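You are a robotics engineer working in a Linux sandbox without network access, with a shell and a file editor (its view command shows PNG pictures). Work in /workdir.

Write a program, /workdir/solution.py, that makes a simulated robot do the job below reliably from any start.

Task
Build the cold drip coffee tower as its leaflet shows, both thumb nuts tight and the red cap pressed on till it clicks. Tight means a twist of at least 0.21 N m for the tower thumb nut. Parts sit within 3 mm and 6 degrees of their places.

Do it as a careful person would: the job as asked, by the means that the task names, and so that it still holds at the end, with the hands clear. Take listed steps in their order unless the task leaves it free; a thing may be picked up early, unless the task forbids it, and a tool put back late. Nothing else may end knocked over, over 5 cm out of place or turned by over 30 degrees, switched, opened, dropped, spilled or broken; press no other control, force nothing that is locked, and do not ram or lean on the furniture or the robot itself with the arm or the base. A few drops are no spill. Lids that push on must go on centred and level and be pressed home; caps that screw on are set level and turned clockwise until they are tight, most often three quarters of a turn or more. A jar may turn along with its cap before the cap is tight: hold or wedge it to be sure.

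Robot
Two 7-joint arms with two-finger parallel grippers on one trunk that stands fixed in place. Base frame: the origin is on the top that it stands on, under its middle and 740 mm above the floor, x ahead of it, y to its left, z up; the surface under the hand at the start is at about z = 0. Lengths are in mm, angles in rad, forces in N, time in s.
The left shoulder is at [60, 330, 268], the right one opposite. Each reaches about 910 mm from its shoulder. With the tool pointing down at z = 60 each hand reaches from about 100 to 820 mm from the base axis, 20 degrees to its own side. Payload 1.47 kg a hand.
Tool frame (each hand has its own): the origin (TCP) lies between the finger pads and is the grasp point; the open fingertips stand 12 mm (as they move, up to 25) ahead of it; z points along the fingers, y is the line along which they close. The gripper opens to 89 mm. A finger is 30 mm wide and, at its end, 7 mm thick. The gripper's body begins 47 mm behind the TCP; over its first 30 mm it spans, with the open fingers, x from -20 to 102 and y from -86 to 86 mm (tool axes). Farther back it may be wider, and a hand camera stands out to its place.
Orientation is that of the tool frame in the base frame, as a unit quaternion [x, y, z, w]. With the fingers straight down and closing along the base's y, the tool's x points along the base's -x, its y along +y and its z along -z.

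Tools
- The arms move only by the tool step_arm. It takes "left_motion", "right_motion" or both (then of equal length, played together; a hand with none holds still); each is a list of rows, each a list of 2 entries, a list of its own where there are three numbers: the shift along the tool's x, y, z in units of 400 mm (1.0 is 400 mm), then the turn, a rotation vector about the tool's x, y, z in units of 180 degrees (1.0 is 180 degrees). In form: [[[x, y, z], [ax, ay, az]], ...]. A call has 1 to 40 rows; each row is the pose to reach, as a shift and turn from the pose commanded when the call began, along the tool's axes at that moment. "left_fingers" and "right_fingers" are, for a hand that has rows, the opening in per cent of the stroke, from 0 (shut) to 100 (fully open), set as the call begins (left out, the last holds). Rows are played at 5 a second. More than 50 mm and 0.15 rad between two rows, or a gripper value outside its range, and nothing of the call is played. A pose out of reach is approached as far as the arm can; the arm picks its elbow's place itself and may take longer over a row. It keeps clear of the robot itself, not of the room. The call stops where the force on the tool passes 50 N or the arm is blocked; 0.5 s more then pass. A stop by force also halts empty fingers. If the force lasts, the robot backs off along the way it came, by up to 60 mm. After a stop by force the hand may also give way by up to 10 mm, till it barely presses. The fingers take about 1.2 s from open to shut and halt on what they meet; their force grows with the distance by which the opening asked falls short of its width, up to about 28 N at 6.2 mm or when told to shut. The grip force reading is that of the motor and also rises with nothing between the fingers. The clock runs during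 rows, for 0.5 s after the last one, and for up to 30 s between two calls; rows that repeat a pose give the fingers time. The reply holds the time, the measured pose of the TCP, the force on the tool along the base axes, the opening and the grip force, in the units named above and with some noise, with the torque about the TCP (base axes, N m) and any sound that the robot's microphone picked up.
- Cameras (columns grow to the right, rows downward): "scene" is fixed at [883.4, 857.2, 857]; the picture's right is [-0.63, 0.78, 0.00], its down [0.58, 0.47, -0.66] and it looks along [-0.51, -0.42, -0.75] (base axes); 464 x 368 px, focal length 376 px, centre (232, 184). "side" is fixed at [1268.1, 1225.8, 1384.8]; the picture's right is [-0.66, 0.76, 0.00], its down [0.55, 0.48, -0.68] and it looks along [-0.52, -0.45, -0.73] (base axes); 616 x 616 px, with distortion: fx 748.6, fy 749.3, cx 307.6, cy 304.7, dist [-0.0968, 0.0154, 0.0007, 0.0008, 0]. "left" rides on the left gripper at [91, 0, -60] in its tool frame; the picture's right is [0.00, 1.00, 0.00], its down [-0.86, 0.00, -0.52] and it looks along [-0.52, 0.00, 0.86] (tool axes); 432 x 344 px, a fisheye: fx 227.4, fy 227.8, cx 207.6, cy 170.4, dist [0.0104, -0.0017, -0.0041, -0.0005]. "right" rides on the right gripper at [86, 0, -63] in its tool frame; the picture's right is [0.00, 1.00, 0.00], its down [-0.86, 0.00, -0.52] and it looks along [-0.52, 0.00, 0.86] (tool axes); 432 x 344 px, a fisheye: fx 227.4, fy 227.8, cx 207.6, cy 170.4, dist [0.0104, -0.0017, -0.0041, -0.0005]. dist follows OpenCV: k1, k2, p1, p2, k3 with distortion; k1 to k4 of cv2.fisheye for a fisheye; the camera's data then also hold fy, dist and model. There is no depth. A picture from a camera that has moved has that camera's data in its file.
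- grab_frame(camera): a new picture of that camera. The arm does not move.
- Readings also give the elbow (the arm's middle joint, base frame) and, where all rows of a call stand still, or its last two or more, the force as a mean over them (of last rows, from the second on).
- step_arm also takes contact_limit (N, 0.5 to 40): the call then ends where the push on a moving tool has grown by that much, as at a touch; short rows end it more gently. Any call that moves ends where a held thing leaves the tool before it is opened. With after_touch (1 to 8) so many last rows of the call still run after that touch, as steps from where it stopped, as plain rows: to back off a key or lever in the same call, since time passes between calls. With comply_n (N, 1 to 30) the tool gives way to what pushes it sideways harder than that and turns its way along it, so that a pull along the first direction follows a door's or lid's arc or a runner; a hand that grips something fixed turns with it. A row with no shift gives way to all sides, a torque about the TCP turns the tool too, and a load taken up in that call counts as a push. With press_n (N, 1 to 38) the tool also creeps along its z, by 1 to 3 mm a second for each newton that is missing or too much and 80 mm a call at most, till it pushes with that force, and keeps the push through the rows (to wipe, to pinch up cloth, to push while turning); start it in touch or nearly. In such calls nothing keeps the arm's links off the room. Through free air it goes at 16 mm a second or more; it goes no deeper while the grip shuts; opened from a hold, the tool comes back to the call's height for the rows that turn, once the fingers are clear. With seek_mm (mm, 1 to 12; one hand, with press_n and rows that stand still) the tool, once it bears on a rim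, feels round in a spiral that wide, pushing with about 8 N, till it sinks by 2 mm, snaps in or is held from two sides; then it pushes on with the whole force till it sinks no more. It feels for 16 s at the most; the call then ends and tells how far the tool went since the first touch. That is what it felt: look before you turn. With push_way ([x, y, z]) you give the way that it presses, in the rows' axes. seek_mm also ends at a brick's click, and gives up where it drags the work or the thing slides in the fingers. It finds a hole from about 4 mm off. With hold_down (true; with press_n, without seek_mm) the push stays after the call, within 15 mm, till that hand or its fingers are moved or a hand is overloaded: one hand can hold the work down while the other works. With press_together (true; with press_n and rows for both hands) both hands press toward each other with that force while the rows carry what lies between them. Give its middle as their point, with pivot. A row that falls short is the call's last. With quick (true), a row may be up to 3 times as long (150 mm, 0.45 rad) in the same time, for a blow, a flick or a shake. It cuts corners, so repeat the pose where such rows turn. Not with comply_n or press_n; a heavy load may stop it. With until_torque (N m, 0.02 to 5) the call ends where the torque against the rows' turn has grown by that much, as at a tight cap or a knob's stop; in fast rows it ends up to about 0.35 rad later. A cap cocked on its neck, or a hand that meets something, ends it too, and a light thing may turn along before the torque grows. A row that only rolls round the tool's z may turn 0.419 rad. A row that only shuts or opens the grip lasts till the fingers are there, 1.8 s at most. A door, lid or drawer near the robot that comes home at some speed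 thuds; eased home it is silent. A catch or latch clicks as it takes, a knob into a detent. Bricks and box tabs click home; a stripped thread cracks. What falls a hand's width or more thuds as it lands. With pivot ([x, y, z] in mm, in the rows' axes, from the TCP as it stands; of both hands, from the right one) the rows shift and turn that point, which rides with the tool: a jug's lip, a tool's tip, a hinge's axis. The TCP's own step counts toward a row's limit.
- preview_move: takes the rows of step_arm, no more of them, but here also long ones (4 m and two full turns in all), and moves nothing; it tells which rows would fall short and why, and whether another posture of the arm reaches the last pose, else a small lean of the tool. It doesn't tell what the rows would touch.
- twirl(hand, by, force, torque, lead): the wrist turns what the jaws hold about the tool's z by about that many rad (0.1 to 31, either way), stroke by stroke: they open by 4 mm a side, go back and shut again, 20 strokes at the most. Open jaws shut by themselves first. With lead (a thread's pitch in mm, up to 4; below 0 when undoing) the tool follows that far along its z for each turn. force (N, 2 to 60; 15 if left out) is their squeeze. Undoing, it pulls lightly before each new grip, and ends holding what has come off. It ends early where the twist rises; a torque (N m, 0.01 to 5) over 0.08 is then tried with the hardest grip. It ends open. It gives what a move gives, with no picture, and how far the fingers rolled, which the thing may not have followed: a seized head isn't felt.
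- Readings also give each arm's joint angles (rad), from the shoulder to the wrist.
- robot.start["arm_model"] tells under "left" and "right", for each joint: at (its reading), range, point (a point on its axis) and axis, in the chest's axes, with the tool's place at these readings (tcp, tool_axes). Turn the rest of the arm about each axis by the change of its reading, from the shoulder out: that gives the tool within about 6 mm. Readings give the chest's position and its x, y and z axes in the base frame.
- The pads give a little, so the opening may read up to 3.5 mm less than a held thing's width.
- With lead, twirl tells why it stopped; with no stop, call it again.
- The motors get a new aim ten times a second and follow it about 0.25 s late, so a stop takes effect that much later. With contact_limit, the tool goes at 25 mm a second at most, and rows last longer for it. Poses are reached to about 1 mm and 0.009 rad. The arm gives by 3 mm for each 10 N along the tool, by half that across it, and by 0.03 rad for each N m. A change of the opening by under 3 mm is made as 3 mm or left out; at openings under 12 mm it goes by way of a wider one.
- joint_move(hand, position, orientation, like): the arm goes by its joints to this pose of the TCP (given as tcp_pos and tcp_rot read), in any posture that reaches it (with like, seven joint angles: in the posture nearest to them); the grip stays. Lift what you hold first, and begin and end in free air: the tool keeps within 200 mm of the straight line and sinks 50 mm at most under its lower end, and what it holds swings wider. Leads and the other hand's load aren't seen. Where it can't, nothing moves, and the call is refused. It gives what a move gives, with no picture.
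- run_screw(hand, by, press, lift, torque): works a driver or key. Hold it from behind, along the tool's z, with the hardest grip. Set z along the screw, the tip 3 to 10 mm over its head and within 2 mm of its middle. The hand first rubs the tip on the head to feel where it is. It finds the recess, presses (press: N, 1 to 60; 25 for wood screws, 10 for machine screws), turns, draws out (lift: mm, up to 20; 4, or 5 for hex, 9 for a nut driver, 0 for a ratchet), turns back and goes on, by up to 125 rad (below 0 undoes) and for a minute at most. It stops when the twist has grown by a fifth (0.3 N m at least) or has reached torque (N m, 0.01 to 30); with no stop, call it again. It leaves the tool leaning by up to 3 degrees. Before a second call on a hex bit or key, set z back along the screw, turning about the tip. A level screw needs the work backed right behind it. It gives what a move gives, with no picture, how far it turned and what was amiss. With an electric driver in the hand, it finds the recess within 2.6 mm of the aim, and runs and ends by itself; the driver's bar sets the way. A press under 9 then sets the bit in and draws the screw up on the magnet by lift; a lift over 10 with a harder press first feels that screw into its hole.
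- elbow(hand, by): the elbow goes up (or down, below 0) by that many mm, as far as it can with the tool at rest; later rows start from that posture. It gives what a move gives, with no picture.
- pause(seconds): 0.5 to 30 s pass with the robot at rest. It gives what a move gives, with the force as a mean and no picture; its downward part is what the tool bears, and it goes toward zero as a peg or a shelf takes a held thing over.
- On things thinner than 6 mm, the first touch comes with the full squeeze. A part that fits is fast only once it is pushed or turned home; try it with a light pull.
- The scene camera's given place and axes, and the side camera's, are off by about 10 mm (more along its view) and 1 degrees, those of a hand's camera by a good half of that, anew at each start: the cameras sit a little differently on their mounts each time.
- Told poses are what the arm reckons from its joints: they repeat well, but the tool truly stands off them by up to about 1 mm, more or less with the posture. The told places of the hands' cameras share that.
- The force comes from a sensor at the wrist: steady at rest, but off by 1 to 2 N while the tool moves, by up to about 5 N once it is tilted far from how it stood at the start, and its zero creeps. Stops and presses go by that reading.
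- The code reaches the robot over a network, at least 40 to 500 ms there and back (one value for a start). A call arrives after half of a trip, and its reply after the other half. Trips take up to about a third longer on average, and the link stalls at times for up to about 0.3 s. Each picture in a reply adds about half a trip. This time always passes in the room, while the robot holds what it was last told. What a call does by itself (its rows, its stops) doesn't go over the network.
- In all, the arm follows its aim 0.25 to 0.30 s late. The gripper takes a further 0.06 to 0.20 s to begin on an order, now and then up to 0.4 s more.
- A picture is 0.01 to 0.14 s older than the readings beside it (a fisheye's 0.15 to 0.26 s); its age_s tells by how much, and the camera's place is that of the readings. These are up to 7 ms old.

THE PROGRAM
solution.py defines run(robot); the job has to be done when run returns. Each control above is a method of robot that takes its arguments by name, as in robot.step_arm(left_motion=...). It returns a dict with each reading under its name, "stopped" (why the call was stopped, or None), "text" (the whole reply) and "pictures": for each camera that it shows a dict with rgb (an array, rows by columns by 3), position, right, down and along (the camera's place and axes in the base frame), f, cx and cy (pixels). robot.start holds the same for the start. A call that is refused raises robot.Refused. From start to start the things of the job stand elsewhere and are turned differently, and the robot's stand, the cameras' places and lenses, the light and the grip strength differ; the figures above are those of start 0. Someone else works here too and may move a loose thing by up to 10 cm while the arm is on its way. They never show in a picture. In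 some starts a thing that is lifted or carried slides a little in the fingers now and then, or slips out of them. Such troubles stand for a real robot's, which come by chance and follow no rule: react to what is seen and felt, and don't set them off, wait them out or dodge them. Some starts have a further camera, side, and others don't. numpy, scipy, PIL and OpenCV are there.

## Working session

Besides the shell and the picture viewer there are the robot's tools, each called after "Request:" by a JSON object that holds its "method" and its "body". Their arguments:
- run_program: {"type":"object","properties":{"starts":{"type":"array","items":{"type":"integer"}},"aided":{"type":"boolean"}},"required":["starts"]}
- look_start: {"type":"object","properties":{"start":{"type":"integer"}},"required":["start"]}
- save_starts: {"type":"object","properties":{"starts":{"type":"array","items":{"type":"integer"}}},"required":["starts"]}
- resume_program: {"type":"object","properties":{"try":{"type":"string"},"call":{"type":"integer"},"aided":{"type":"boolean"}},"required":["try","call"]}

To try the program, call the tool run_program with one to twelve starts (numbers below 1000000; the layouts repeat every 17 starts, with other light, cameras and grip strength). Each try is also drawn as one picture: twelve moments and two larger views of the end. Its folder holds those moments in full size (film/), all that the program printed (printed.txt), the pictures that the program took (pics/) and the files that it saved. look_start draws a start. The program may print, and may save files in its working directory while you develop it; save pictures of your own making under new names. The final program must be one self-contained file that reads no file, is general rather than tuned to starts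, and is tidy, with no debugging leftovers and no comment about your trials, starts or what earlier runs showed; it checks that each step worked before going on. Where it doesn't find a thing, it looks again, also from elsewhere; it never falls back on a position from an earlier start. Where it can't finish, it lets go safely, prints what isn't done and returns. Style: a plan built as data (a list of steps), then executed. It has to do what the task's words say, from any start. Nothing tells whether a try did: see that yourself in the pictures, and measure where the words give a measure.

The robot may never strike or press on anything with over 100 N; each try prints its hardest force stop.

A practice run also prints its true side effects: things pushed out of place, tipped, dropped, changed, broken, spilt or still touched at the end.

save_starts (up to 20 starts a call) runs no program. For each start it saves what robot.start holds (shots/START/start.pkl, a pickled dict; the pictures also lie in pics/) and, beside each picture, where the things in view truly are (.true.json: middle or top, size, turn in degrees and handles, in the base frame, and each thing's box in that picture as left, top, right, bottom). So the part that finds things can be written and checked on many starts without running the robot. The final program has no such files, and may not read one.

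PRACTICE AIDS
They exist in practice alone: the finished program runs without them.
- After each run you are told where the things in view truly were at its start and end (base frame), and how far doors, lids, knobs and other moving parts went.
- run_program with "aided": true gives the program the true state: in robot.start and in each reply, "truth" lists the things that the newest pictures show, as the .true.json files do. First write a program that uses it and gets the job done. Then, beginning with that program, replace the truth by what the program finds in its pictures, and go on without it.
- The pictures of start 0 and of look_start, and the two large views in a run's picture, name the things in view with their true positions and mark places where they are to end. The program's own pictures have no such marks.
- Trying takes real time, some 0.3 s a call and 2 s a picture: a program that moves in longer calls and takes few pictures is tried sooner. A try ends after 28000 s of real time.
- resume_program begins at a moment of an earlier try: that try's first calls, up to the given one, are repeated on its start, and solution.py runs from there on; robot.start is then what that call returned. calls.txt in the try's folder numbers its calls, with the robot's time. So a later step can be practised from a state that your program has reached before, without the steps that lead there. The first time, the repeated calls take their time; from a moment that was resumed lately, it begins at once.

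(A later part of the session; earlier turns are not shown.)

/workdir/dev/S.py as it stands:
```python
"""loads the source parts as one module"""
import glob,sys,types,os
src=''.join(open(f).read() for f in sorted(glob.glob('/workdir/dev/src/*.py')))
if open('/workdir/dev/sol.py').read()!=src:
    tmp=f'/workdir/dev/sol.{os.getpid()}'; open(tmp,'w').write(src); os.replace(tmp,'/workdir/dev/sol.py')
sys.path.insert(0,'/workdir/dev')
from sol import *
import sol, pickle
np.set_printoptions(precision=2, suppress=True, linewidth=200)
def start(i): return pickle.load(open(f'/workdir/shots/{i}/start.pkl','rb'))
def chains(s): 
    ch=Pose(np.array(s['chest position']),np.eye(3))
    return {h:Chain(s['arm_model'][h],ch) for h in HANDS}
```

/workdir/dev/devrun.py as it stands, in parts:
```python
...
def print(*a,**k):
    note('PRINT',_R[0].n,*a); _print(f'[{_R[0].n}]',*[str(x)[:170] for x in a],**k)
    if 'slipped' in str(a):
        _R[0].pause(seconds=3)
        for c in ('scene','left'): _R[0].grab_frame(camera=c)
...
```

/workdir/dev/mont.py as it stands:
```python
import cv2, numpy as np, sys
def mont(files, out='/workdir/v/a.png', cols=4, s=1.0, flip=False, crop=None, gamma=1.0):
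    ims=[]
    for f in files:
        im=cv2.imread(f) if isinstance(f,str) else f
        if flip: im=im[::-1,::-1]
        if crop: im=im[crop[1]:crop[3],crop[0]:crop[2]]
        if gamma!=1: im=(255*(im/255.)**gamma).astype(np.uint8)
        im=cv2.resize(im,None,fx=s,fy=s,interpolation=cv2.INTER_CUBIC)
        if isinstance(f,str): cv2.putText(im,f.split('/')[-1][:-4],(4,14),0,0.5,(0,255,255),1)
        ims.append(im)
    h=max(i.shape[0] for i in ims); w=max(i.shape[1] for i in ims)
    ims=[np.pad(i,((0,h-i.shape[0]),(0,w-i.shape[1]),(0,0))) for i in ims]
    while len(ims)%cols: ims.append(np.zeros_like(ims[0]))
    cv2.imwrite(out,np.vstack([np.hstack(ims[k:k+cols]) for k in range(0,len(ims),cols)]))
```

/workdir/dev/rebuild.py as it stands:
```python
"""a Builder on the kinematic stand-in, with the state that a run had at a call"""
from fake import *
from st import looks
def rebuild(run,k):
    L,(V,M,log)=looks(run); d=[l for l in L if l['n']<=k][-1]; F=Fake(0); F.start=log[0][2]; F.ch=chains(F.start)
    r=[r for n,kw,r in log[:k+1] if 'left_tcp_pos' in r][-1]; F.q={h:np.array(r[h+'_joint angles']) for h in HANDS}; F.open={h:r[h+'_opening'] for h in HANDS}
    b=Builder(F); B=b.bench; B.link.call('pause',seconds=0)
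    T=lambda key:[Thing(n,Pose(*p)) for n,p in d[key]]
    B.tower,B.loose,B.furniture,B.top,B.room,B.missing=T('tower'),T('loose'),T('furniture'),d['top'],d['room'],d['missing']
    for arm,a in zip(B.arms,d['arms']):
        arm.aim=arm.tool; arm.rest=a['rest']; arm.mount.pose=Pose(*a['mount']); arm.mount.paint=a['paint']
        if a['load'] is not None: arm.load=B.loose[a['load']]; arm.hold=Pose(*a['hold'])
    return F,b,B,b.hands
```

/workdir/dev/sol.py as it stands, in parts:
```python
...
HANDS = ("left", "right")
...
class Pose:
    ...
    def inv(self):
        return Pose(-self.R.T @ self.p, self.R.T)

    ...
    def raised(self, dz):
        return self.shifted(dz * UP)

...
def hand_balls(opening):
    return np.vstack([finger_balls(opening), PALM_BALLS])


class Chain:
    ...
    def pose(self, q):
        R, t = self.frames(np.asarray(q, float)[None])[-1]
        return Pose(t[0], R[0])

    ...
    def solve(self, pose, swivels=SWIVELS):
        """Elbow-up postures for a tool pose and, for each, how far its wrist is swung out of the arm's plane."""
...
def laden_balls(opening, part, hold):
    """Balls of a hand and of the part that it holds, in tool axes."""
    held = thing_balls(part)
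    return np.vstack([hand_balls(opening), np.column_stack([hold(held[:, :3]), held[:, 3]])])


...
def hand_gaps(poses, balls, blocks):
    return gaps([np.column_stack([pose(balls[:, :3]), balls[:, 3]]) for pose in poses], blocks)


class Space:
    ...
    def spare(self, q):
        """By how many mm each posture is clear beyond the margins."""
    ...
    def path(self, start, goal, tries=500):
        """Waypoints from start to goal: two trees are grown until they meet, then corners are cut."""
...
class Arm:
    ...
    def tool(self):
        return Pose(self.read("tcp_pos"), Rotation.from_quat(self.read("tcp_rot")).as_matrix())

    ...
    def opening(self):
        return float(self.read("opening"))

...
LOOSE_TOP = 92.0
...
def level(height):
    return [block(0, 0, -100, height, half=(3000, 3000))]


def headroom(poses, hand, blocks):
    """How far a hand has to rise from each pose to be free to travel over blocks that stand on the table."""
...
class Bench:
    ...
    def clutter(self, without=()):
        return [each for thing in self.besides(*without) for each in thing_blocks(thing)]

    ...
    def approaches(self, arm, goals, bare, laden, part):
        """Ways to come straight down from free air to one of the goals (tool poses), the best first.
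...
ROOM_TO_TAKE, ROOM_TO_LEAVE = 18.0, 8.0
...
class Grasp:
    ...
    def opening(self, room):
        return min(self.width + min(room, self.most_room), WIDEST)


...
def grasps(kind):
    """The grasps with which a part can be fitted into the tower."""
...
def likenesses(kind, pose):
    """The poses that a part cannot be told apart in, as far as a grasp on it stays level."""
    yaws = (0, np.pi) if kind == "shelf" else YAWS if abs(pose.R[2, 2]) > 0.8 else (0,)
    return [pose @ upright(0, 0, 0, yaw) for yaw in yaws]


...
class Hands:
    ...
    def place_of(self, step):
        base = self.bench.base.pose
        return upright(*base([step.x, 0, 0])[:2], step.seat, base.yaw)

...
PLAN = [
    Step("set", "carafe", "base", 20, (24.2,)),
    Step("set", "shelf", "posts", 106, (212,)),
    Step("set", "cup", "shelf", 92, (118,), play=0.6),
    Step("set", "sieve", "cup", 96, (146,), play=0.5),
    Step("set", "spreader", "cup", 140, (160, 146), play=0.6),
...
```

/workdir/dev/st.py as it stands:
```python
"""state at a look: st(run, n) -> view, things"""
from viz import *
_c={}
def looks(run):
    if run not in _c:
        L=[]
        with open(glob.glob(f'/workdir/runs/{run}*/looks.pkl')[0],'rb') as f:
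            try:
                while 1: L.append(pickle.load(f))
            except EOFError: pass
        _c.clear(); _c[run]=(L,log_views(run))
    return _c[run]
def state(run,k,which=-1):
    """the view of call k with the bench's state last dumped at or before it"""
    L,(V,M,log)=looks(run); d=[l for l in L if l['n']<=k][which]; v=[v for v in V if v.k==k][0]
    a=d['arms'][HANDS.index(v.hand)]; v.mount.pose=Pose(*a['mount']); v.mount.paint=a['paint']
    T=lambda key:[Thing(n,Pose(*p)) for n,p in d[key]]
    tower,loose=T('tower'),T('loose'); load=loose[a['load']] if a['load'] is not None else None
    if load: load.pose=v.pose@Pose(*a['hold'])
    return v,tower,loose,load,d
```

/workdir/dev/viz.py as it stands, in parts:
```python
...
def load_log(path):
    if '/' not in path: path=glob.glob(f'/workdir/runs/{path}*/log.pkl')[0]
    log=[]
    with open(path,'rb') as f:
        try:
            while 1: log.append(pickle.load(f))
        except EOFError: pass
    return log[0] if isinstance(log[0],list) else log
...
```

View /workdir/runs/029_start200/film.png

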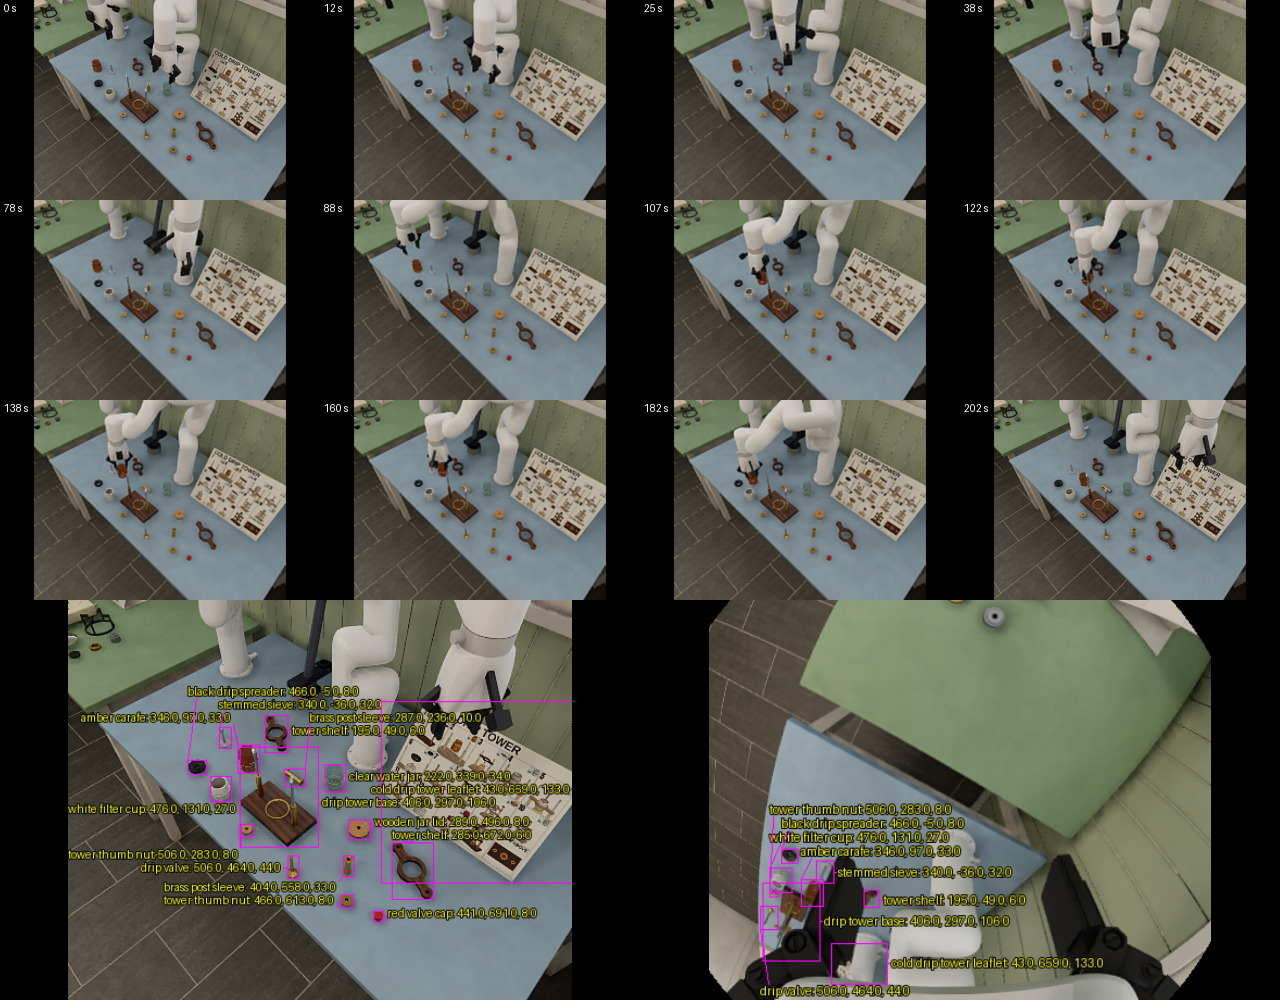

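```bash
cd /workdir/dev && python lg.py 029_start200 30 76 q | cut -c1-330
```

```text
30 78s joint l like [-0.58, -0.31, 0.01, 1.73, 0.0, 1.72, -1.18] got [-0.576, -0.309, 0.002, 1.726, 0.002, 1.726, -1.176] | [365.0, 526.8, 445.5] F [0.1, -0.3, 0.1] o 88.7   
31 80s joint l like [-0.99, -0.22, -0.0, 1.58, -0.0, 1.79, 0.0] got [-0.983, -0.222, -0.014, 1.576, -0.003, 1.787, 0.002] | [265.6, 650.1, 468.2] F [0.2, 0.1, 0.2] o 88.7   
32 83s joint l like [-0.35, -0.03, -0.01, 1.64, -0.0, 1.53, -0.21] got [-0.391, -0.03, 0.038, 1.637, -0.002, 1.534, -0.209] | [496.7, 491.0, 380.6] F [0.4, 0.3, 0.3] o 88.7   
33 85s joint l like [0.29, 0.16, -0.0, 1.7, -0.0, 1.28, -0.42] got [0.269, 0.162, 0.026, 1.7, -0.01, 1.279, -0.415] | [563.6, 179.4, 278.0] F [0.5, 0.1, 0.0] o 88.7   
34 87s joint l like [0.93, 0.35, 0.0, 1.76, -0.0, 1.03, -0.64] got [0.908, 0.354, 0.03, 1.763, -0.014, 1.025, -0.63] | [393.1, -120.1, 166.7] F [0.4, 0.1, 0.1] o 88.7   
35 88s step_ l 3x [0. 0. 0.] fingers=85.6 | [393.3, -119.9, 166.7] F [0.3, 0.4, -0.1] o 76.0   [0.91, 0.35, 0.03, 1.76, -0.01, 1.02, -0.63]
36 pic left
37 91s step_ l 6x [-2.8 -0.3 62.2] | [394.0, -117.5, 104.7] F [0.4, -0.2, 0.1] o 76.0   [0.9, 0.43, 0.04, 1.84, -0.02, 0.87, -0.63]
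38 pic left
39 95s step_ l 12x [ 0.2 -0.  57.8] contact_limit=8.0 | [394.2, -117.4, 47.4] F [0.1, 0.0, 0.6] o 76.0   [0.89, 0.53, 0.04, 1.87, -0.03, 0.74, -0.62]
40 98s step_ l 8x [0. 0. 0.] fingers=0.0 | [394.0, -117.2, 47.0] F [-0.1, -0.2, 0.6] o 57.6   [0.89, 0.53, 0.04, 1.87, -0.03, 0.74, -0.62]
41 pic left
42 101s step_ l 3x [ -0.   0. -20.] | [395.2, -118.9, 71.7] F [-0.2, -0.6, 4.1] o 50.4   [0.89, 0.49, 0.04, 1.86, -0.03, 0.79, -0.63]
43 107s step_ l 22x [-270.9    1.6  -93.7] | [392.3, 153.1, 161.1] F [0.2, -0.2, -0.6] o 50.4   [0.6, -0.22, -0.11, 2.47, -0.04, 0.9, -0.64]
44 112s step_ l 22x [-127.8  -68.8   -5.3] | [403.5, 298.4, 166.7] F [0.3, -0.2, -0.7] o 48.1   [0.43, -0.36, -0.33, 2.56, -0.15, 0.93, -0.57]
45 114s step_ l 5x [ 3.3 -1.  77.3] | [412.4, 293.9, 106.6] F [-6.2, -5.0, 34.0] o 48.1   [0.45, -0.2, -0.36, 2.64, -0.09, 0.68, -0.63]
46 116s step_ l 5x [  1.2  -0.  -70. ] | [406.7, 296.1, 159.8] F [0.1, 0.1, -0.7] o 48.1   [0.46, -0.35, -0.36, 2.58, -0.16, 0.89, -0.57]
47 122s step_ l 22x [ 64.6 168.6  69. ] | [332.7, 131.1, 90.1] F [0.0, 0.2, -0.7] o 48.1   [0.69, -0.2, -0.06, 2.7, -0.01, 0.64, -0.39]
48 124s step_ l 4x [36.3  1.3 25.8] | [357.6, 91.2, 82.1] F [-1.3, -4.4, 28.9] o 48.1   [0.71, -0.04, -0.04, 2.57, 0.03, 0.59, -0.4]
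49 126s step_ l 6x [  2.1   0.6 -85. ] | [351.1, 98.1, 150.2] F [0.4, -0.1, -0.9] o 48.1   [0.7, -0.22, -0.03, 2.51, -0.0, 0.84, -0.37]
50 130s step_ l 10x [-2.9 -0.4 85.8] | [353.5, 92.8, 77.1] F [-3.3, -6.9, 22.6] o 48.4   [0.72, -0.04, -0.04, 2.58, 0.01, 0.58, -0.91]
51 132s step_ l 6x [  1.3  -0.8 -90. ] | [350.3, 99.3, 154.0] F [0.5, -0.2, -1.1] o 48.4   [0.77, -0.23, -0.1, 2.51, -0.03, 0.86, -0.88]
52 136s step_ l 10x [-1.1  0.4 89.6] | [352.3, 97.0, 74.2] F [-4.0, -1.6, 19.1] o 48.4   [0.8, -0.04, -0.13, 2.59, -0.0, 0.58, -1.42]
53 138s step_ l 6x [  0.4  -0.4 -90. ] | [350.8, 100.2, 154.2] F [0.0, 0.0, -0.7] o 48.4   [0.78, -0.23, -0.11, 2.51, -0.03, 0.86, -1.4]
54 142s step_ l 10x [-0.1  0.9 89.8] | [349.8, 100.7, 75.2] F [0.1, 0.0, 3.3] o 48.1 stopped in row 10 (left hand): the force on the tool passed its limit at 50 N (the readings are from after the stop)  [0.81, -0.04, -0.14, 2.6, 0.0, 0.6, -1.96]
55 144s step_ l 6x [  0.9   0.1 -90. ] | [349.2, 101.0, 164.7] F [0.2, 0.0, -1.0] o 48.1   [0.79, -0.26, -0.13, 2.5, -0.03, 0.9, -1.93]
56 151s step_ l 22x [-0.4 -0.6 85. ] | [349.2, 100.4, 79.3] F [0.3, 0.2, -0.3] o 48.1   [0.61, -0.06, 0.07, 2.6, -0.0, 0.59, 0.41]
57 152s step_ l 1x [-0.1  0.  15.8] | [351.4, 98.7, 74.4] F [-6.3, 3.6, 24.0] o 48.1   [0.61, -0.04, 0.07, 2.6, -0.0, 0.58, 0.4]
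58 154s step_ l 6x [  0.9  -0.1 -90. ] | [350.0, 99.9, 154.2] F [-0.2, 0.0, -0.6] o 48.1   [0.6, -0.24, 0.07, 2.52, 0.01, 0.85, 0.39]
59 158s step_ l 12x [-1.   0.3 89.8] | [351.7, 98.5, 74.5] F [-6.9, 5.9, 25.2] o 48.1   [0.53, -0.04, 0.14, 2.59, 0.0, 0.59, 1.2]
60 160s step_ l 6x [  0.4  -0.3 -90. ] | [349.7, 100.4, 153.6] F [0.6, -0.1, -0.9] o 48.1   [0.61, -0.23, 0.06, 2.51, 0.01, 0.86, 1.19]
61 165s step_ l 13x [-0.3  1.2 89.2] | [352.5, 97.2, 74.0] F [-5.4, 3.5, 22.4] o 48.4   [0.47, -0.04, 0.2, 2.59, 0.02, 0.58, 2.22]
62 167s step_ l 6x [ -0.4   0.1 -90. ] | [350.2, 98.7, 154.2] F [0.0, 0.2, -1.0] o 48.4   [0.47, -0.23, 0.2, 2.5, 0.06, 0.87, 2.19]
63 172s step_ l 7x [-38.   49.   64.1] | [399.6, 60.8, 90.0] F [-0.1, 0.0, -0.6] o 48.4   [0.47, 0.1, 0.2, 2.36, -0.04, 0.69, 1.9]
64 173s joint l like [0.35, 0.11, 0.32, 2.36, -0.05, 0.69, 1.91] got [0.469, 0.103, 0.202, 2.358, -0.037, 0.684, 1.901] | [399.4, 60.8, 90.2] F [-0.1, -0.2, -0.8] o 48.4   
65 174s joint l like [0.23, 0.11, 0.45, 2.36, -0.08, 0.69, 1.93] got [0.312, 0.108, 0.361, 2.358, -0.065, 0.686, 1.923] | [398.8, 60.1, 90.2] F [0.0, -0.2, -0.8] o 48.4   
66 175s joint l like [0.1, 0.12, 0.57, 2.36, -0.1, 0.69, 1.95] got [0.173, 0.115, 0.501, 2.358, -0.091, 0.688, 1.943] | [398.7, 60.1, 90.1] F [0.2, 0.2, -0.6] o 48.4   
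67 176s joint l like [-0.03, 0.13, 0.7, 2.36, -0.14, 0.69, 1.97] got [-0.037, 0.133, 0.709, 2.358, -0.14, 0.689, 1.979] | [398.7, 60.2, 90.1] F [0.0, -0.1, -0.7] o 48.1   
68 177s joint l like [-0.16, 0.15, 0.83, 2.36, -0.18, 0.69, 2.0] got [-0.143, 0.148, 0.817, 2.356, -0.175, 0.695, 2.004] | [398.6, 60.1, 90.0] F [0.0, -0.1, -0.7] o 48.1   
69 178s joint l like [-0.29, 0.18, 0.96, 2.35, -0.23, 0.7, 2.04] got [-0.204, 0.161, 0.878, 2.354, -0.195, 0.696, 2.021] | [398.6, 60.2, 90.0] F [-0.1, -0.6, -0.6] o 48.1   
70 179s joint l like [-0.42, 0.22, 1.09, 2.35, -0.31, 0.71, 2.1] got [-0.349, 0.199, 1.023, 2.353, -0.267, 0.705, 2.072] | [398.8, 60.3, 89.7] F [0.1, -0.4, -1.0] o 48.1   
71 180s joint l like [-0.53, 0.29, 1.21, 2.34, -0.41, 0.74, 2.17] got [-0.469, 0.251, 1.147, 2.347, -0.354, 0.723, 2.136] | [398.7, 60.1, 89.7] F [0.2, -0.4, -0.8] o 48.1   
72 182s joint l like [-0.61, 0.38, 1.3, 2.33, -0.54, 0.78, 2.27] got [-0.574, 0.328, 1.255, 2.34, -0.468, 0.756, 2.22] | [398.6, 60.4, 90.1] F [-0.3, 0.0, -0.9] o 48.1   
73 183s joint l like [-0.67, 0.49, 1.37, 2.32, -0.67, 0.84, 2.36] got [-0.639, 0.422, 1.33, 2.328, -0.592, 0.803, 2.309] | [398.6, 60.6, 90.0] F [-0.1, -0.3, -0.7] o 48.1   
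74 185s step_ l 8x [ 18.6 -60.   25.8] | [351.6, 98.6, 74.0] F [-2.5, 2.8, 23.5] o 48.4   [-0.97, 0.53, 1.6, 2.54, -0.79, 0.79, 1.78]
75 186s step_ l 10x [-0.1 -0.  29.6] contact_limit=4.0 | [351.2, 99.1, 73.9] F [0.3, -0.3, 0.8] o 48.4 stopped in row 1 (left hand): CONTACT  [-0.98, 0.53, 1.61, 2.54, -0.79, 0.79, 1.77]
76 188s step_ l 3x [0. 0. 0.] fingers=64.6 | [349.6, 99.7, 73.8] F [0.4, -0.3, -0.2] o 58.0   [-0.98, 0.53, 1.61, 2.54, -0.79, 0.79, 1.77]
```

```bash
cd /workdir/dev && sed -n 1,110p src/20_shapes.py; python lg.py 029_start188 66 100 | cut -c1-200
```

```text
# ---------------------------------------------------------------- the parts' shapes

POST = 70.0
CREASE, OUTLINE, BAND = 0, 1, 2


@dataclass
class Shape:
    """Solids that hide things and the edges that show in a picture, in a part's own axes."""
    tubes: list = field(default_factory=list)     # x, bottom, top, bore radius, outer radius
    boxes: list = field(default_factory=list)     # low corner, high corner
    rims: list = field(default_factory=list)      # x, height, radius, +1 outer or -1 inner, +1 top or -1 bottom
    flanks: list = field(default_factory=list)    # x, bottom, top, bottom radius, top radius
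    lines: list = field(default_factory=list)     # from, to, outward normal, +1 top or -1 bottom
    bands: list = field(default_factory=list)     # height, radius of a thin white ring

    def __add__(self, other):
        return Shape(*(a + b for a, b in zip(vars(self).values(), vars(other).values())))

    def moved(self, dx, dz=0.0):
        """The shape at another place along x and z, without its bands."""
        by = np.array([dx, 0, dz])
        return Shape([(x + dx, z0 + dz, z1 + dz, *rest) for x, z0, z1, *rest in self.tubes],
                     [(low + by, high + by) for low, high in self.boxes],
                     [(x + dx, z + dz, *rest) for x, z, *rest in self.rims],
                     [(x + dx, z0 + dz, z1 + dz, *rest) for x, z0, z1, *rest in self.flanks],
                     [(a + by, b + by, *rest) for a, b, *rest in self.lines])


def lathe(*steps):
    """A turned part from its steps, lowest first: bottom, top, bottom radius, top radius, bore radius."""
    shape = Shape()
    for k, (z0, z1, r0, r1, bore) in enumerate(steps):
        below, above = steps[k - 1] if k else None, steps[k + 1] if k + 1 < len(steps) else None
        cuts = np.linspace(0, 1, 2 if r0 == r1 else 5)
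        for a, b in zip(cuts, cuts[1:]):
            shape.tubes.append((0, z0 + a * (z1 - z0), z0 + b * (z1 - z0), bore, min(r0 + s * (r1 - r0) for s in (a, b))))
        shape.flanks.append((0, z0, z1, r0, r1))
        if below is None or below[3] < r0:
            shape.rims.append((0, z0, r0, 1, -1))
        if above is None or above[2] < r1 or (r0 == r1 and above[3] < r1):
            shape.rims.append((0, z1, r1, 1, 1))
        if bore and (above is None or above[4] > bore):
            shape.rims.append((0, z1, bore, -1, 1))
        if bore and below is None:
            shape.rims.append((0, z0, bore, -1, -1))
    return shape


def slab(x0, x1, half, z0, z1, ends=True):
    shape = Shape(boxes=[((x0, -half, z0), (x1, half, z1))])
    for z, face in ((z0, -1), (z1, 1)):
        shape.lines += [((x0, s * half, z), (x1, s * half, z), (0, s, 0), face) for s in (-1, 1)]
        if ends:
            shape.lines += [((x, -half, z), (x, half, z), (s, 0, 0), face) for x, s in ((x0, -1), (x1, 1))]
    return shape


def post(x):
    return lathe((18.2, 106.7, 7.7, 7.7, 0), (106.7, 212, 3.87, 3.87, 0)).moved(x)


def shelf_arm(side):
    x0, x1 = sorted((side * 34, side * 60))
    return lathe((0.6, 11.5, 13.9, 13.9, 4.8)).moved(side * POST) + slab(x0, x1, 10.8, 0.6, 11.5, ends=False)


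def banded(radius, *heights):
    return Shape(bands=[(z, radius) for z in heights])


TIP = lathe((160, 212, 3.87, 3.87, 0))
SHAPES = {
    "base": slab(-100, 100, 55.1, 0.3, 17.8) + lathe((18.2, 24.2, 34, 34, 30.3)) + post(-POST) + post(POST),
    "posts": TIP.moved(-POST) + TIP.moved(POST),
    "shelf": lathe((0.6, 11.5, 36.9, 36.9, 25.4)) + shelf_arm(-1) + shelf_arm(1),
    "carafe": lathe((0.4, 44.1, 28.9, 28.9, 0), (44.1, 57.1, 28.9, 23.2, 0), (57.1, 63.2, 23.2, 23.2, 0),
                    (63.2, 65.9, 25, 25, 22.1)) + banded(29, 13.2, 25.4, 37.6),
    "cup": lathe((0.5, 6, 24.2, 24.2, 0), (6, 26.4, 24.2, 24.2, 20.9), (26.4, 29.5, 29.3, 29.3, 20.9),
                 (29.5, 53.9, 24.2, 24.2, 20.9)),
    "sieve": lathe((0, 4.2, 19.6, 19.6, 0), (4.2, 50, 4, 4, 0), (50, 63.6, 5.7, 5.7, 0)),
    "spreader": lathe((0, 5.7, 19, 19, 8.4), (5.7, 8.8, 25.9, 25.9, 8.4), (8.8, 15, 25.9, 25.9, 25.7)),
    "sleeve": lathe((0.6, 2.5, 10.9, 10.9, 4.7), (2.5, 63.3, 7.8, 7.8, 4.7), (63.3, 65.9, 10.9, 10.9, 4.7)),
    "nut": lathe((0, 5.8, 8, 8, 4.2), (5.8, 14.9, 15, 15, 4.2)),
    "jar": lathe((0.2, 3, 23.9, 23.9, 0), (3, 7, 23.9, 23.9, 14.9), (7, 18, 23.9, 23.9, 20), (18, 68, 29.3, 29.3, 26.2))
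    + banded(29.4, 32.4, 44.4, 56.4),
    "valve": lathe((0.4, 6.2, 13.9, 13.9, 0), (6.2, 18, 13.9, 3.8, 0), (18, 80, 3.8, 3.8, 0), (80, 87.8, 2.1, 2.1, 0)),
    "lid": lathe((0, 6.6, 24.5, 24.5, 5), (6.6, 15.6, 28.9, 28.9, 5)),
    "cap": lathe((0.2, 14.9, 10.55, 10.55, 0)),
    "leaflet": Shape(boxes=[((-210, 0.48 * z - 96, z), (210, 96 - 0.2 * z, z + 26.5)) for z in np.arange(10) * 26.5]),
}

BOLD_PARTS = ["base", "shelf", "shelf", "carafe", "cup", "spreader", "lid"]
FINE_PARTS = ["jar", "sieve", "sleeve", "sleeve", "valve", "nut", "nut", "cap"]

# Edges of the wide-open fingers that stand out against the table in their own camera's picture.
FINGER_EDGES = Shape(lines=[
    (np.multiply(a, [1, side, 1]), np.multiply(b, [1, side, 1]), np.zeros(3), -1) for side in (-1, 1) for a, b in
    [((15, 46.6, 10.6), (15, 49.6, 10.6)), ((-11, 44.95, 10.6), (11, 44.95, 10.6)),
     ((-14.55, 44.9, 7), (-14.55, 44.9, -22)), ((8.4, 58.5, -3), (8.4, 58.5, -18))]])


def hand_shape(opening):
    """What of the hand stands in its camera's way, a little enlarged."""
    tip, half = fingertip(opening), opening / 2
    boxes = [((-40, -60, -120), (33, 60, -45))]
    for side in (-1, 1):
        for inner, outer, z0, z1, x in ((-0.5, 9, tip - 12, tip + 1.5, 17), (-0.5, 15, tip - 42, tip - 10, 17.5),
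                                        (1, 30, tip - 60, tip - 34, 17), (10, 56, -75, tip - 44, 12)):
            y0, y1 = sorted((side * (half + inner), side * (half + outer)))
66 134s joint l like [2.19, 0.84, -2.45, 2.65, -1.93, -0.45, 0.52] got [2.15, 0.869, -2.426, 2.656, -1.874, -0.483, 0.478] | [456.2, 315.0, 260.2] F [0.1, 0.3, 1.0] o 88.8   
67 135s joint l like [2.12, 0.75, -2.45, 2.72, -2.63, -1.1, 0.06] got [2.091, 0.766, -2.435, 2.724, -2.615, -1.108, 0.037] | [219.6, 311.1, 167.4] F [0.3, 0.0, 0.5] o 88.8   
68 137s step_ l 3x [0. 0. 0.] fingers=85.6 | [219.6, 311.1, 167.0] F [0.2, -0.1, 0.5] o 76.0   
69 pic left
70 139s step_ l 6x [ 0.7  0.6 62.1] | [219.0, 311.0, 105.1] F [0.1, -0.1, 0.3] o 76.0   
71 pic left
72 143s step_ l 12x [-0.  -0.2 57.5] contact_limit=8.0 | [218.5, 310.9, 47.3] F [0.2, 0.0, 0.1] o 76.0   
73 146s step_ l 8x [0. 0. 0.] fingers=0.0 | [218.8, 310.9, 47.3] F [0.4, 0.1, 0.4] o 56.0   
74 pic left
75 147s step_ l 3x [  0.   0. -20.] | [219.0, 311.4, 68.1] F [0.2, 0.0, 1.4] o 53.2   
76 153s step_ l 21x [-93.3 -93.6 -21.9] | [350.7, 310.6, 90.0] F [-1.4, -1.3, 4.5] o 51.6   
77 154s pause l  seconds=0.5 | [350.7, 310.6, 90.0] F [-1.4, -1.2, 4.3] o 51.6   
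78 pic left
79 157s step_ l 8x [ 3.8  0.9 14.9] | [350.2, 310.1, 88.7] F [-4.2, 2.1, 41.9] o 52.8   
80 159s step_ l 6x [ -1.   -0.1 -80. ] | [347.8, 308.9, 154.9] F [0.1, 0.2, -0.7] o 52.4   
81 166s step_ l 22x [107.8  14.7  63.6] | [265.4, 239.0, 88.9] F [0.1, 0.1, -0.6] o 52.4   
82 171s step_ l 22x [ 179.3 -287.6   -1.1] | [202.1, -94.2, 89.1] F [0.3, -0.2, -0.4] o 52.4   
83 172s step_ l 2x [-1.9 -5.1 25.8] | [200.6, -100.0, 68.8] F [-1.6, 0.6, 10.4] o 52.8   
84 173s pause l  seconds=0.5 | [201.0, -100.5, 68.8] F [-0.8, -0.3, 10.6] o 52.8   
85 pic left
86 175s step_ l 14x [ 0.1 -0.1 19.6] contact_limit=4.0 | [200.7, -100.3, 69.1] F [1.0, -0.3, 1.2] o 52.8 stopped in row 2 (left hand): CONTACT  
87 177s step_ l 3x [0. 0. 0.] fingers=69.6 | [200.5, -99.0, 68.8] F [0.3, -0.2, 0.4] o 62.0   
88 178s step_ l 5x [ -0.4  -0.2 -25. ] | [200.0, -99.7, 93.9] F [0.1, -0.2, 0.3] o 62.0   
89 181s step_ l 2x [ -0.6  -0.3 -40. ] | [199.7, -99.5, 134.3] F [0.1, -0.1, 0.3] o 62.0   
90 183s joint l like [1.65, 0.66, -1.03, 1.51, -2.11, -0.89, 0.14] got [1.646, 0.663, -1.023, 1.496, -2.129, -0.897, 0.157] | [334.7, -201.2, 220.5] F [0.5, 0.0, 0.6] o 62.0   
91 185s joint l like [1.37, 0.55, -0.98, 1.36, -1.82, -0.62, 0.4] got [1.368, 0.545, -0.965, 1.36, -1.84, -0.616, 0.41] | [506.3, -208.9, 384.9] F [0.1, 0.5, 0.2] o 62.0   
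92 187s joint l like [1.11, 0.49, -0.57, 1.5, -1.55, -0.36, 0.44] got [1.08, 0.482, -0.527, 1.489, -1.595, -0.354, 0.464] | [539.6, -223.1, 359.1] F [0.1, 0.7, 0.3] o 62.0   
93 188s joint l like [0.85, 0.42, -0.16, 1.64, -1.28, -0.1, 0.47] got [0.836, 0.419, -0.14, 1.646, -1.26, -0.103, 0.449] | [549.0, -220.1, 331.9] F [-0.1, 0.4, 0.6] o 62.0   
94 189s joint l like [0.58, 0.35, 0.26, 1.78, -1.01, 0.16, 0.51] got [0.597, 0.353, 0.241, 1.785, -1.0, 0.145, 0.503] | [518.4, -209.5, 296.4] F [0.0, 0.3, 0.3] o 62.0   
95 190s joint l like [0.32, 0.29, 0.67, 1.92, -0.74, 0.41, 0.55] got [0.351, 0.283, 0.637, 1.923, -0.726, 0.41, 0.538] | [441.5, -195.3, 255.5] F [-0.1, 0.4, 0.4] o 62.0   
96 192s joint l like [0.06, 0.22, 1.08, 2.06, -0.47, 0.67, 0.58] got [0.082, 0.209, 1.051, 2.072, -0.447, 0.656, 0.565] | [329.2, -162.9, 211.0] F [0.2, 0.4, 0.2] o 62.0   
97 193s joint l like [-0.2, 0.16, 1.49, 2.2, -0.2, 0.93, 0.62] got [-0.197, 0.122, 1.48, 2.211, -0.157, 0.922, 0.593] | [199.7, -100.2, 167.0] F [0.4, -0.1, 0.4] o 62.0   
98 194s step_ l 4x [0. 0. 0.] fingers=85.6 | [200.0, -100.2, 167.3] F [0.2, -0.1, 0.4] o 76.0   
99 pic left
100 197s step_ l 6x [ 1.3 -0.6 62.1] | [201.0, -100.7, 105.3] F [0.3, -0.1, 0.4] o 76.0   
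```

View /workdir/runs/029_start194/film.png

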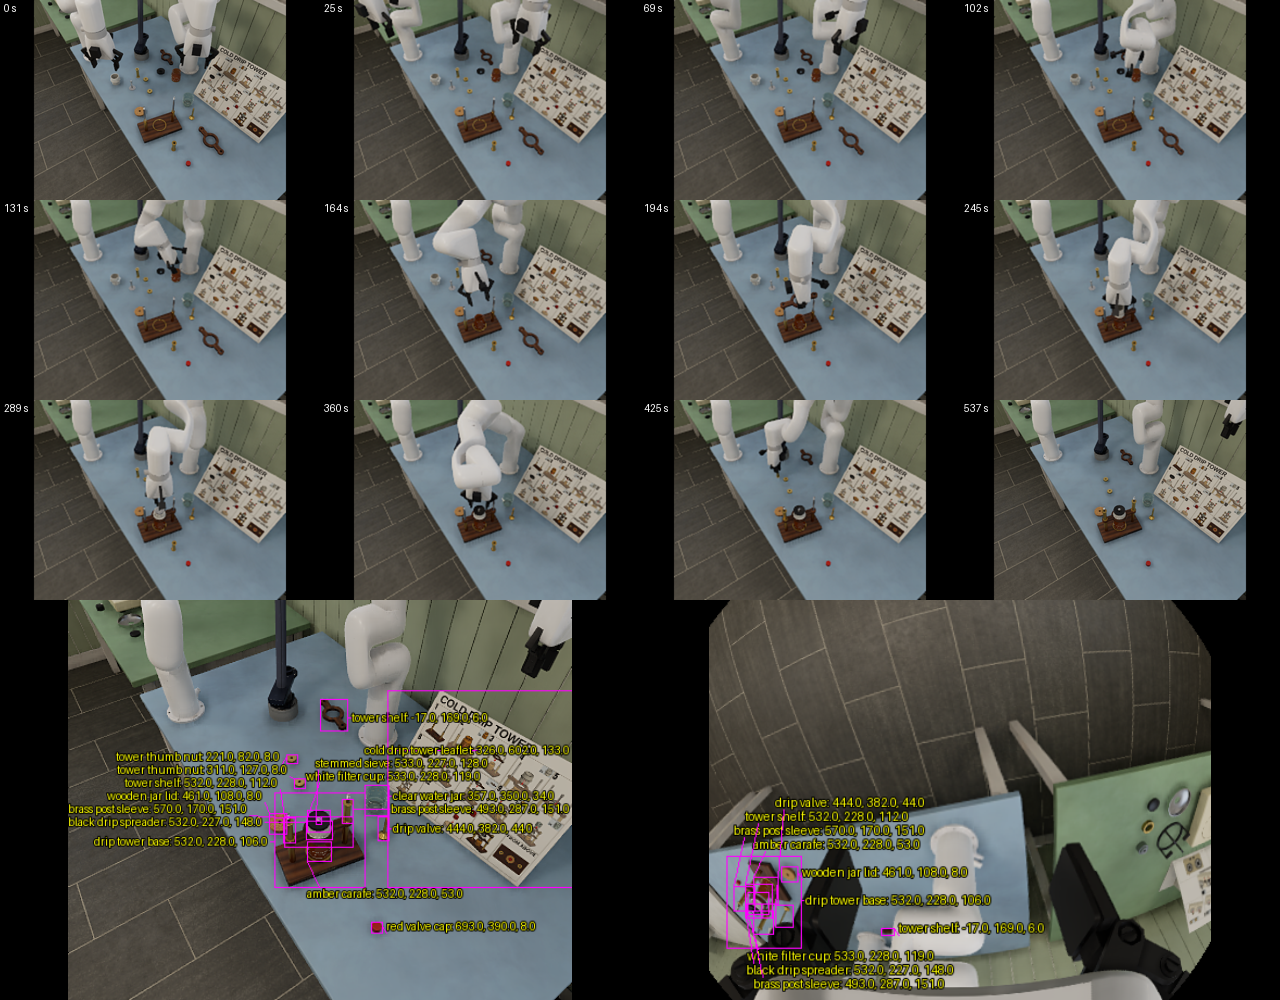

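```bash
cd /workdir/dev && cat > opens.py <<'E'
"""how the opening changes while a part is held"""
from viz import *
import glob,os
for run in sorted(sum((glob.glob(f'/workdir/runs/{p}*') for p in sys.argv[1:]),[])):
    run=os.path.basename(run)
    try: log=load_log(run)
    except Exception as e: continue
    w={h:None for h in HANDS}; out=[]
    for k,(n,kw,r) in enumerate(log):
        if 'left_opening' not in r: continue
        for h in HANDS:
            f=kw.get(h+'_fingers')
            if f is not None:
                if w[h] and w[h][0]>3 and w[h][2]>0.7: out.append(f'{w[h][1]}:{w[h][0]}±{w[h][2]:.1f}')
                w[h]=[r[h+'_opening'],k,0] if f==0 else None
            elif w[h]: w[h][2]=max(w[h][2],abs(r[h+'_opening']-w[h][0]))
    print(run,*out)
E
python opens.py 028 029
```

```text
028_start171 376:30.0±0.8 389:30.0±1.2
028_start173 273:21.6±1.6 408:29.7±0.9
028_start174 200:20.8±0.8 393:29.9±1.0
028_start175 171:21.7±21.7 361:15.6±15.6 517:30.0±1.1
028_start176 332:30.1±1.3 444:29.6±0.8 450:30.1±1.3
028_start179 434:29.9±1.1
028_start181 347:30.0±1.2
028_start182 371:29.6±0.7
028_start185 220:21.2±1.2
028_start186 193:21.3±1.4 222:20.6±0.7 360:30.1±1.4
029_start187 340:29.6±0.7 419:30.0±1.1
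029_start188 73:56.0±4.4 255:20.0±20.0 325:14.8±14.8 591:30.0±1.2 658:57.2±1.2
029_start189
029_start191 135:47.6±47.6 224:47.6±47.6 418:20.8±0.8 606:30.0±1.2
029_start192 346:21.1±1.3 469:30.1±0.7 555:30.1±0.7
029_start193 333:30.0±1.1 453:30.0±0.8
029_start194
029_start195 320:29.4±0.7
029_start197 219:21.3±1.3 436:29.9±1.0
029_start200 40:57.6±9.5
029_start201 213:21.2±1.1 332:29.9±1.2 419:29.6±0.9
```

```bash
cd /workdir/dev && cat > dbg1.py <<'E'
from rebuild import *
np.set_printoptions(precision=2,suppress=True,linewidth=200)
F,b,B,H=rebuild('029_start189',104)
st=PLAN[3]; part=[p for p in B.loose if p.kind=='sieve'][0]; place=H.place_of(st); print(place.p, [(t.kind,t.pose.p) for t in B.tower])
for grasp in grasps('sieve'):
  for arm in B.arms:
    goals=[pose@grasp.tool for pose in likenesses('sieve',place)]; op=grasp.opening(ROOM_TO_LEAVE); bare=hand_balls(op); laden=laden_balls(op,part,grasp.tool.inv())
    chain,blocks,air=arm.chain,B.blocks(arm,[part]),B.air(arm,laden)
    dzs=headroom(goals,laden,B.clutter()+level(LOOSE_TOP))
    gs=[hand_gaps([g.raised(z) for z in np.arange(0,dz+12,12)],bare,blocks).min() for g,dz in zip(goals,dzs)]
    sp=[]
    for g,dz in zip(goals,dzs):
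        t,s=chain.solve(g.raised(dz)); sp.append(air.spare(t).max() if len(t) else -99)
    print(arm.side,round(grasp.tool.R[2,0],2),'dz',dzs[0],'gap',np.round(gs).astype(int)[::2],'spare',np.round(sp).astype(int)[::2],len(B.approaches(arm,goals,bare,laden,part)))
E
python dbg1.py
```

```text
[303.52 313.33  96.  ] [('base', array([303.52, 313.33,   0.08])), ('carafe', array([303.53, 313.02,  19.51])), ('shelf', array([303.63, 313.  , 106.17])), ('cup', array([302.79, 313.22,  92.  ]))]
left 0.0 dz 80.0 gap [2 2 2 1 2 2 2 2 2 1 2 2] spare [5 5 5 5 5 5 5 5 5 5 5 5] 0
right 0.0 dz 80.0 gap [ 2  2  2 -3  2  2  2  2  2  1  2  2] spare [-99 -99 -99 -99 -99 -99 -99 -99 -99 -99 -99 -99] 0
left 0.25 dz 80.0 gap [-1 -1 -1 -1 -1 -1 -1 -1  0  0  0 -1] spare [5 5 5 5 5 5 5 5 5 5 5 5] 0
right 0.25 dz 80.0 gap [-1 -1 -1 -1 -1 -1 -1 -1  0  0  0 -1] spare [  5   5   5 -99 -99 -99 -99 -99 -99   5   5   5] 0
left -0.25 dz 80.0 gap [-1 -1  0  0  0 -1 -1 -1 -1 -1 -1 -1] spare [5 5 5 5 5 5 5 5 5 5 5 5] 0
right -0.25 dz 80.0 gap [ -1  -1   0 -25  -5  -1  -1  -1  -1  -1  -1  -1] spare [-99 -99 -99 -34 -23   5   5   5   5 -99 -99 -99] 0
left 0.48 dz 80.0 gap [-1 -1 -9 -1 -9 -2 -1 -1 -9  0 -9 -1] spare [5 5 5 5 5 5 5 5 5 5 5 5] 0
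right 0.48 dz 80.0 gap [ -1  -1  -9  -1  -9  -2  -1  -1  -9 -10  -9  -1] spare [  5   5   5 -99 -99 -99 -99 -99 -99 -24 -14   5] 0
left -0.48 dz 80.0 gap [-1 -5 -9  0 -9 -5 -1 -5 -9 -1 -9 -5] spare [5 5 5 0 5 5 5 5 5 5 5 5] 0
right -0.48 dz 80.0 gap [ -1  -5  -9 -40 -13  -5  -1  -5  -9  -1  -9  -5] spare [-99 -99 -99 -58 -31   5   5   5   5 -99 -99 -99] 0
```

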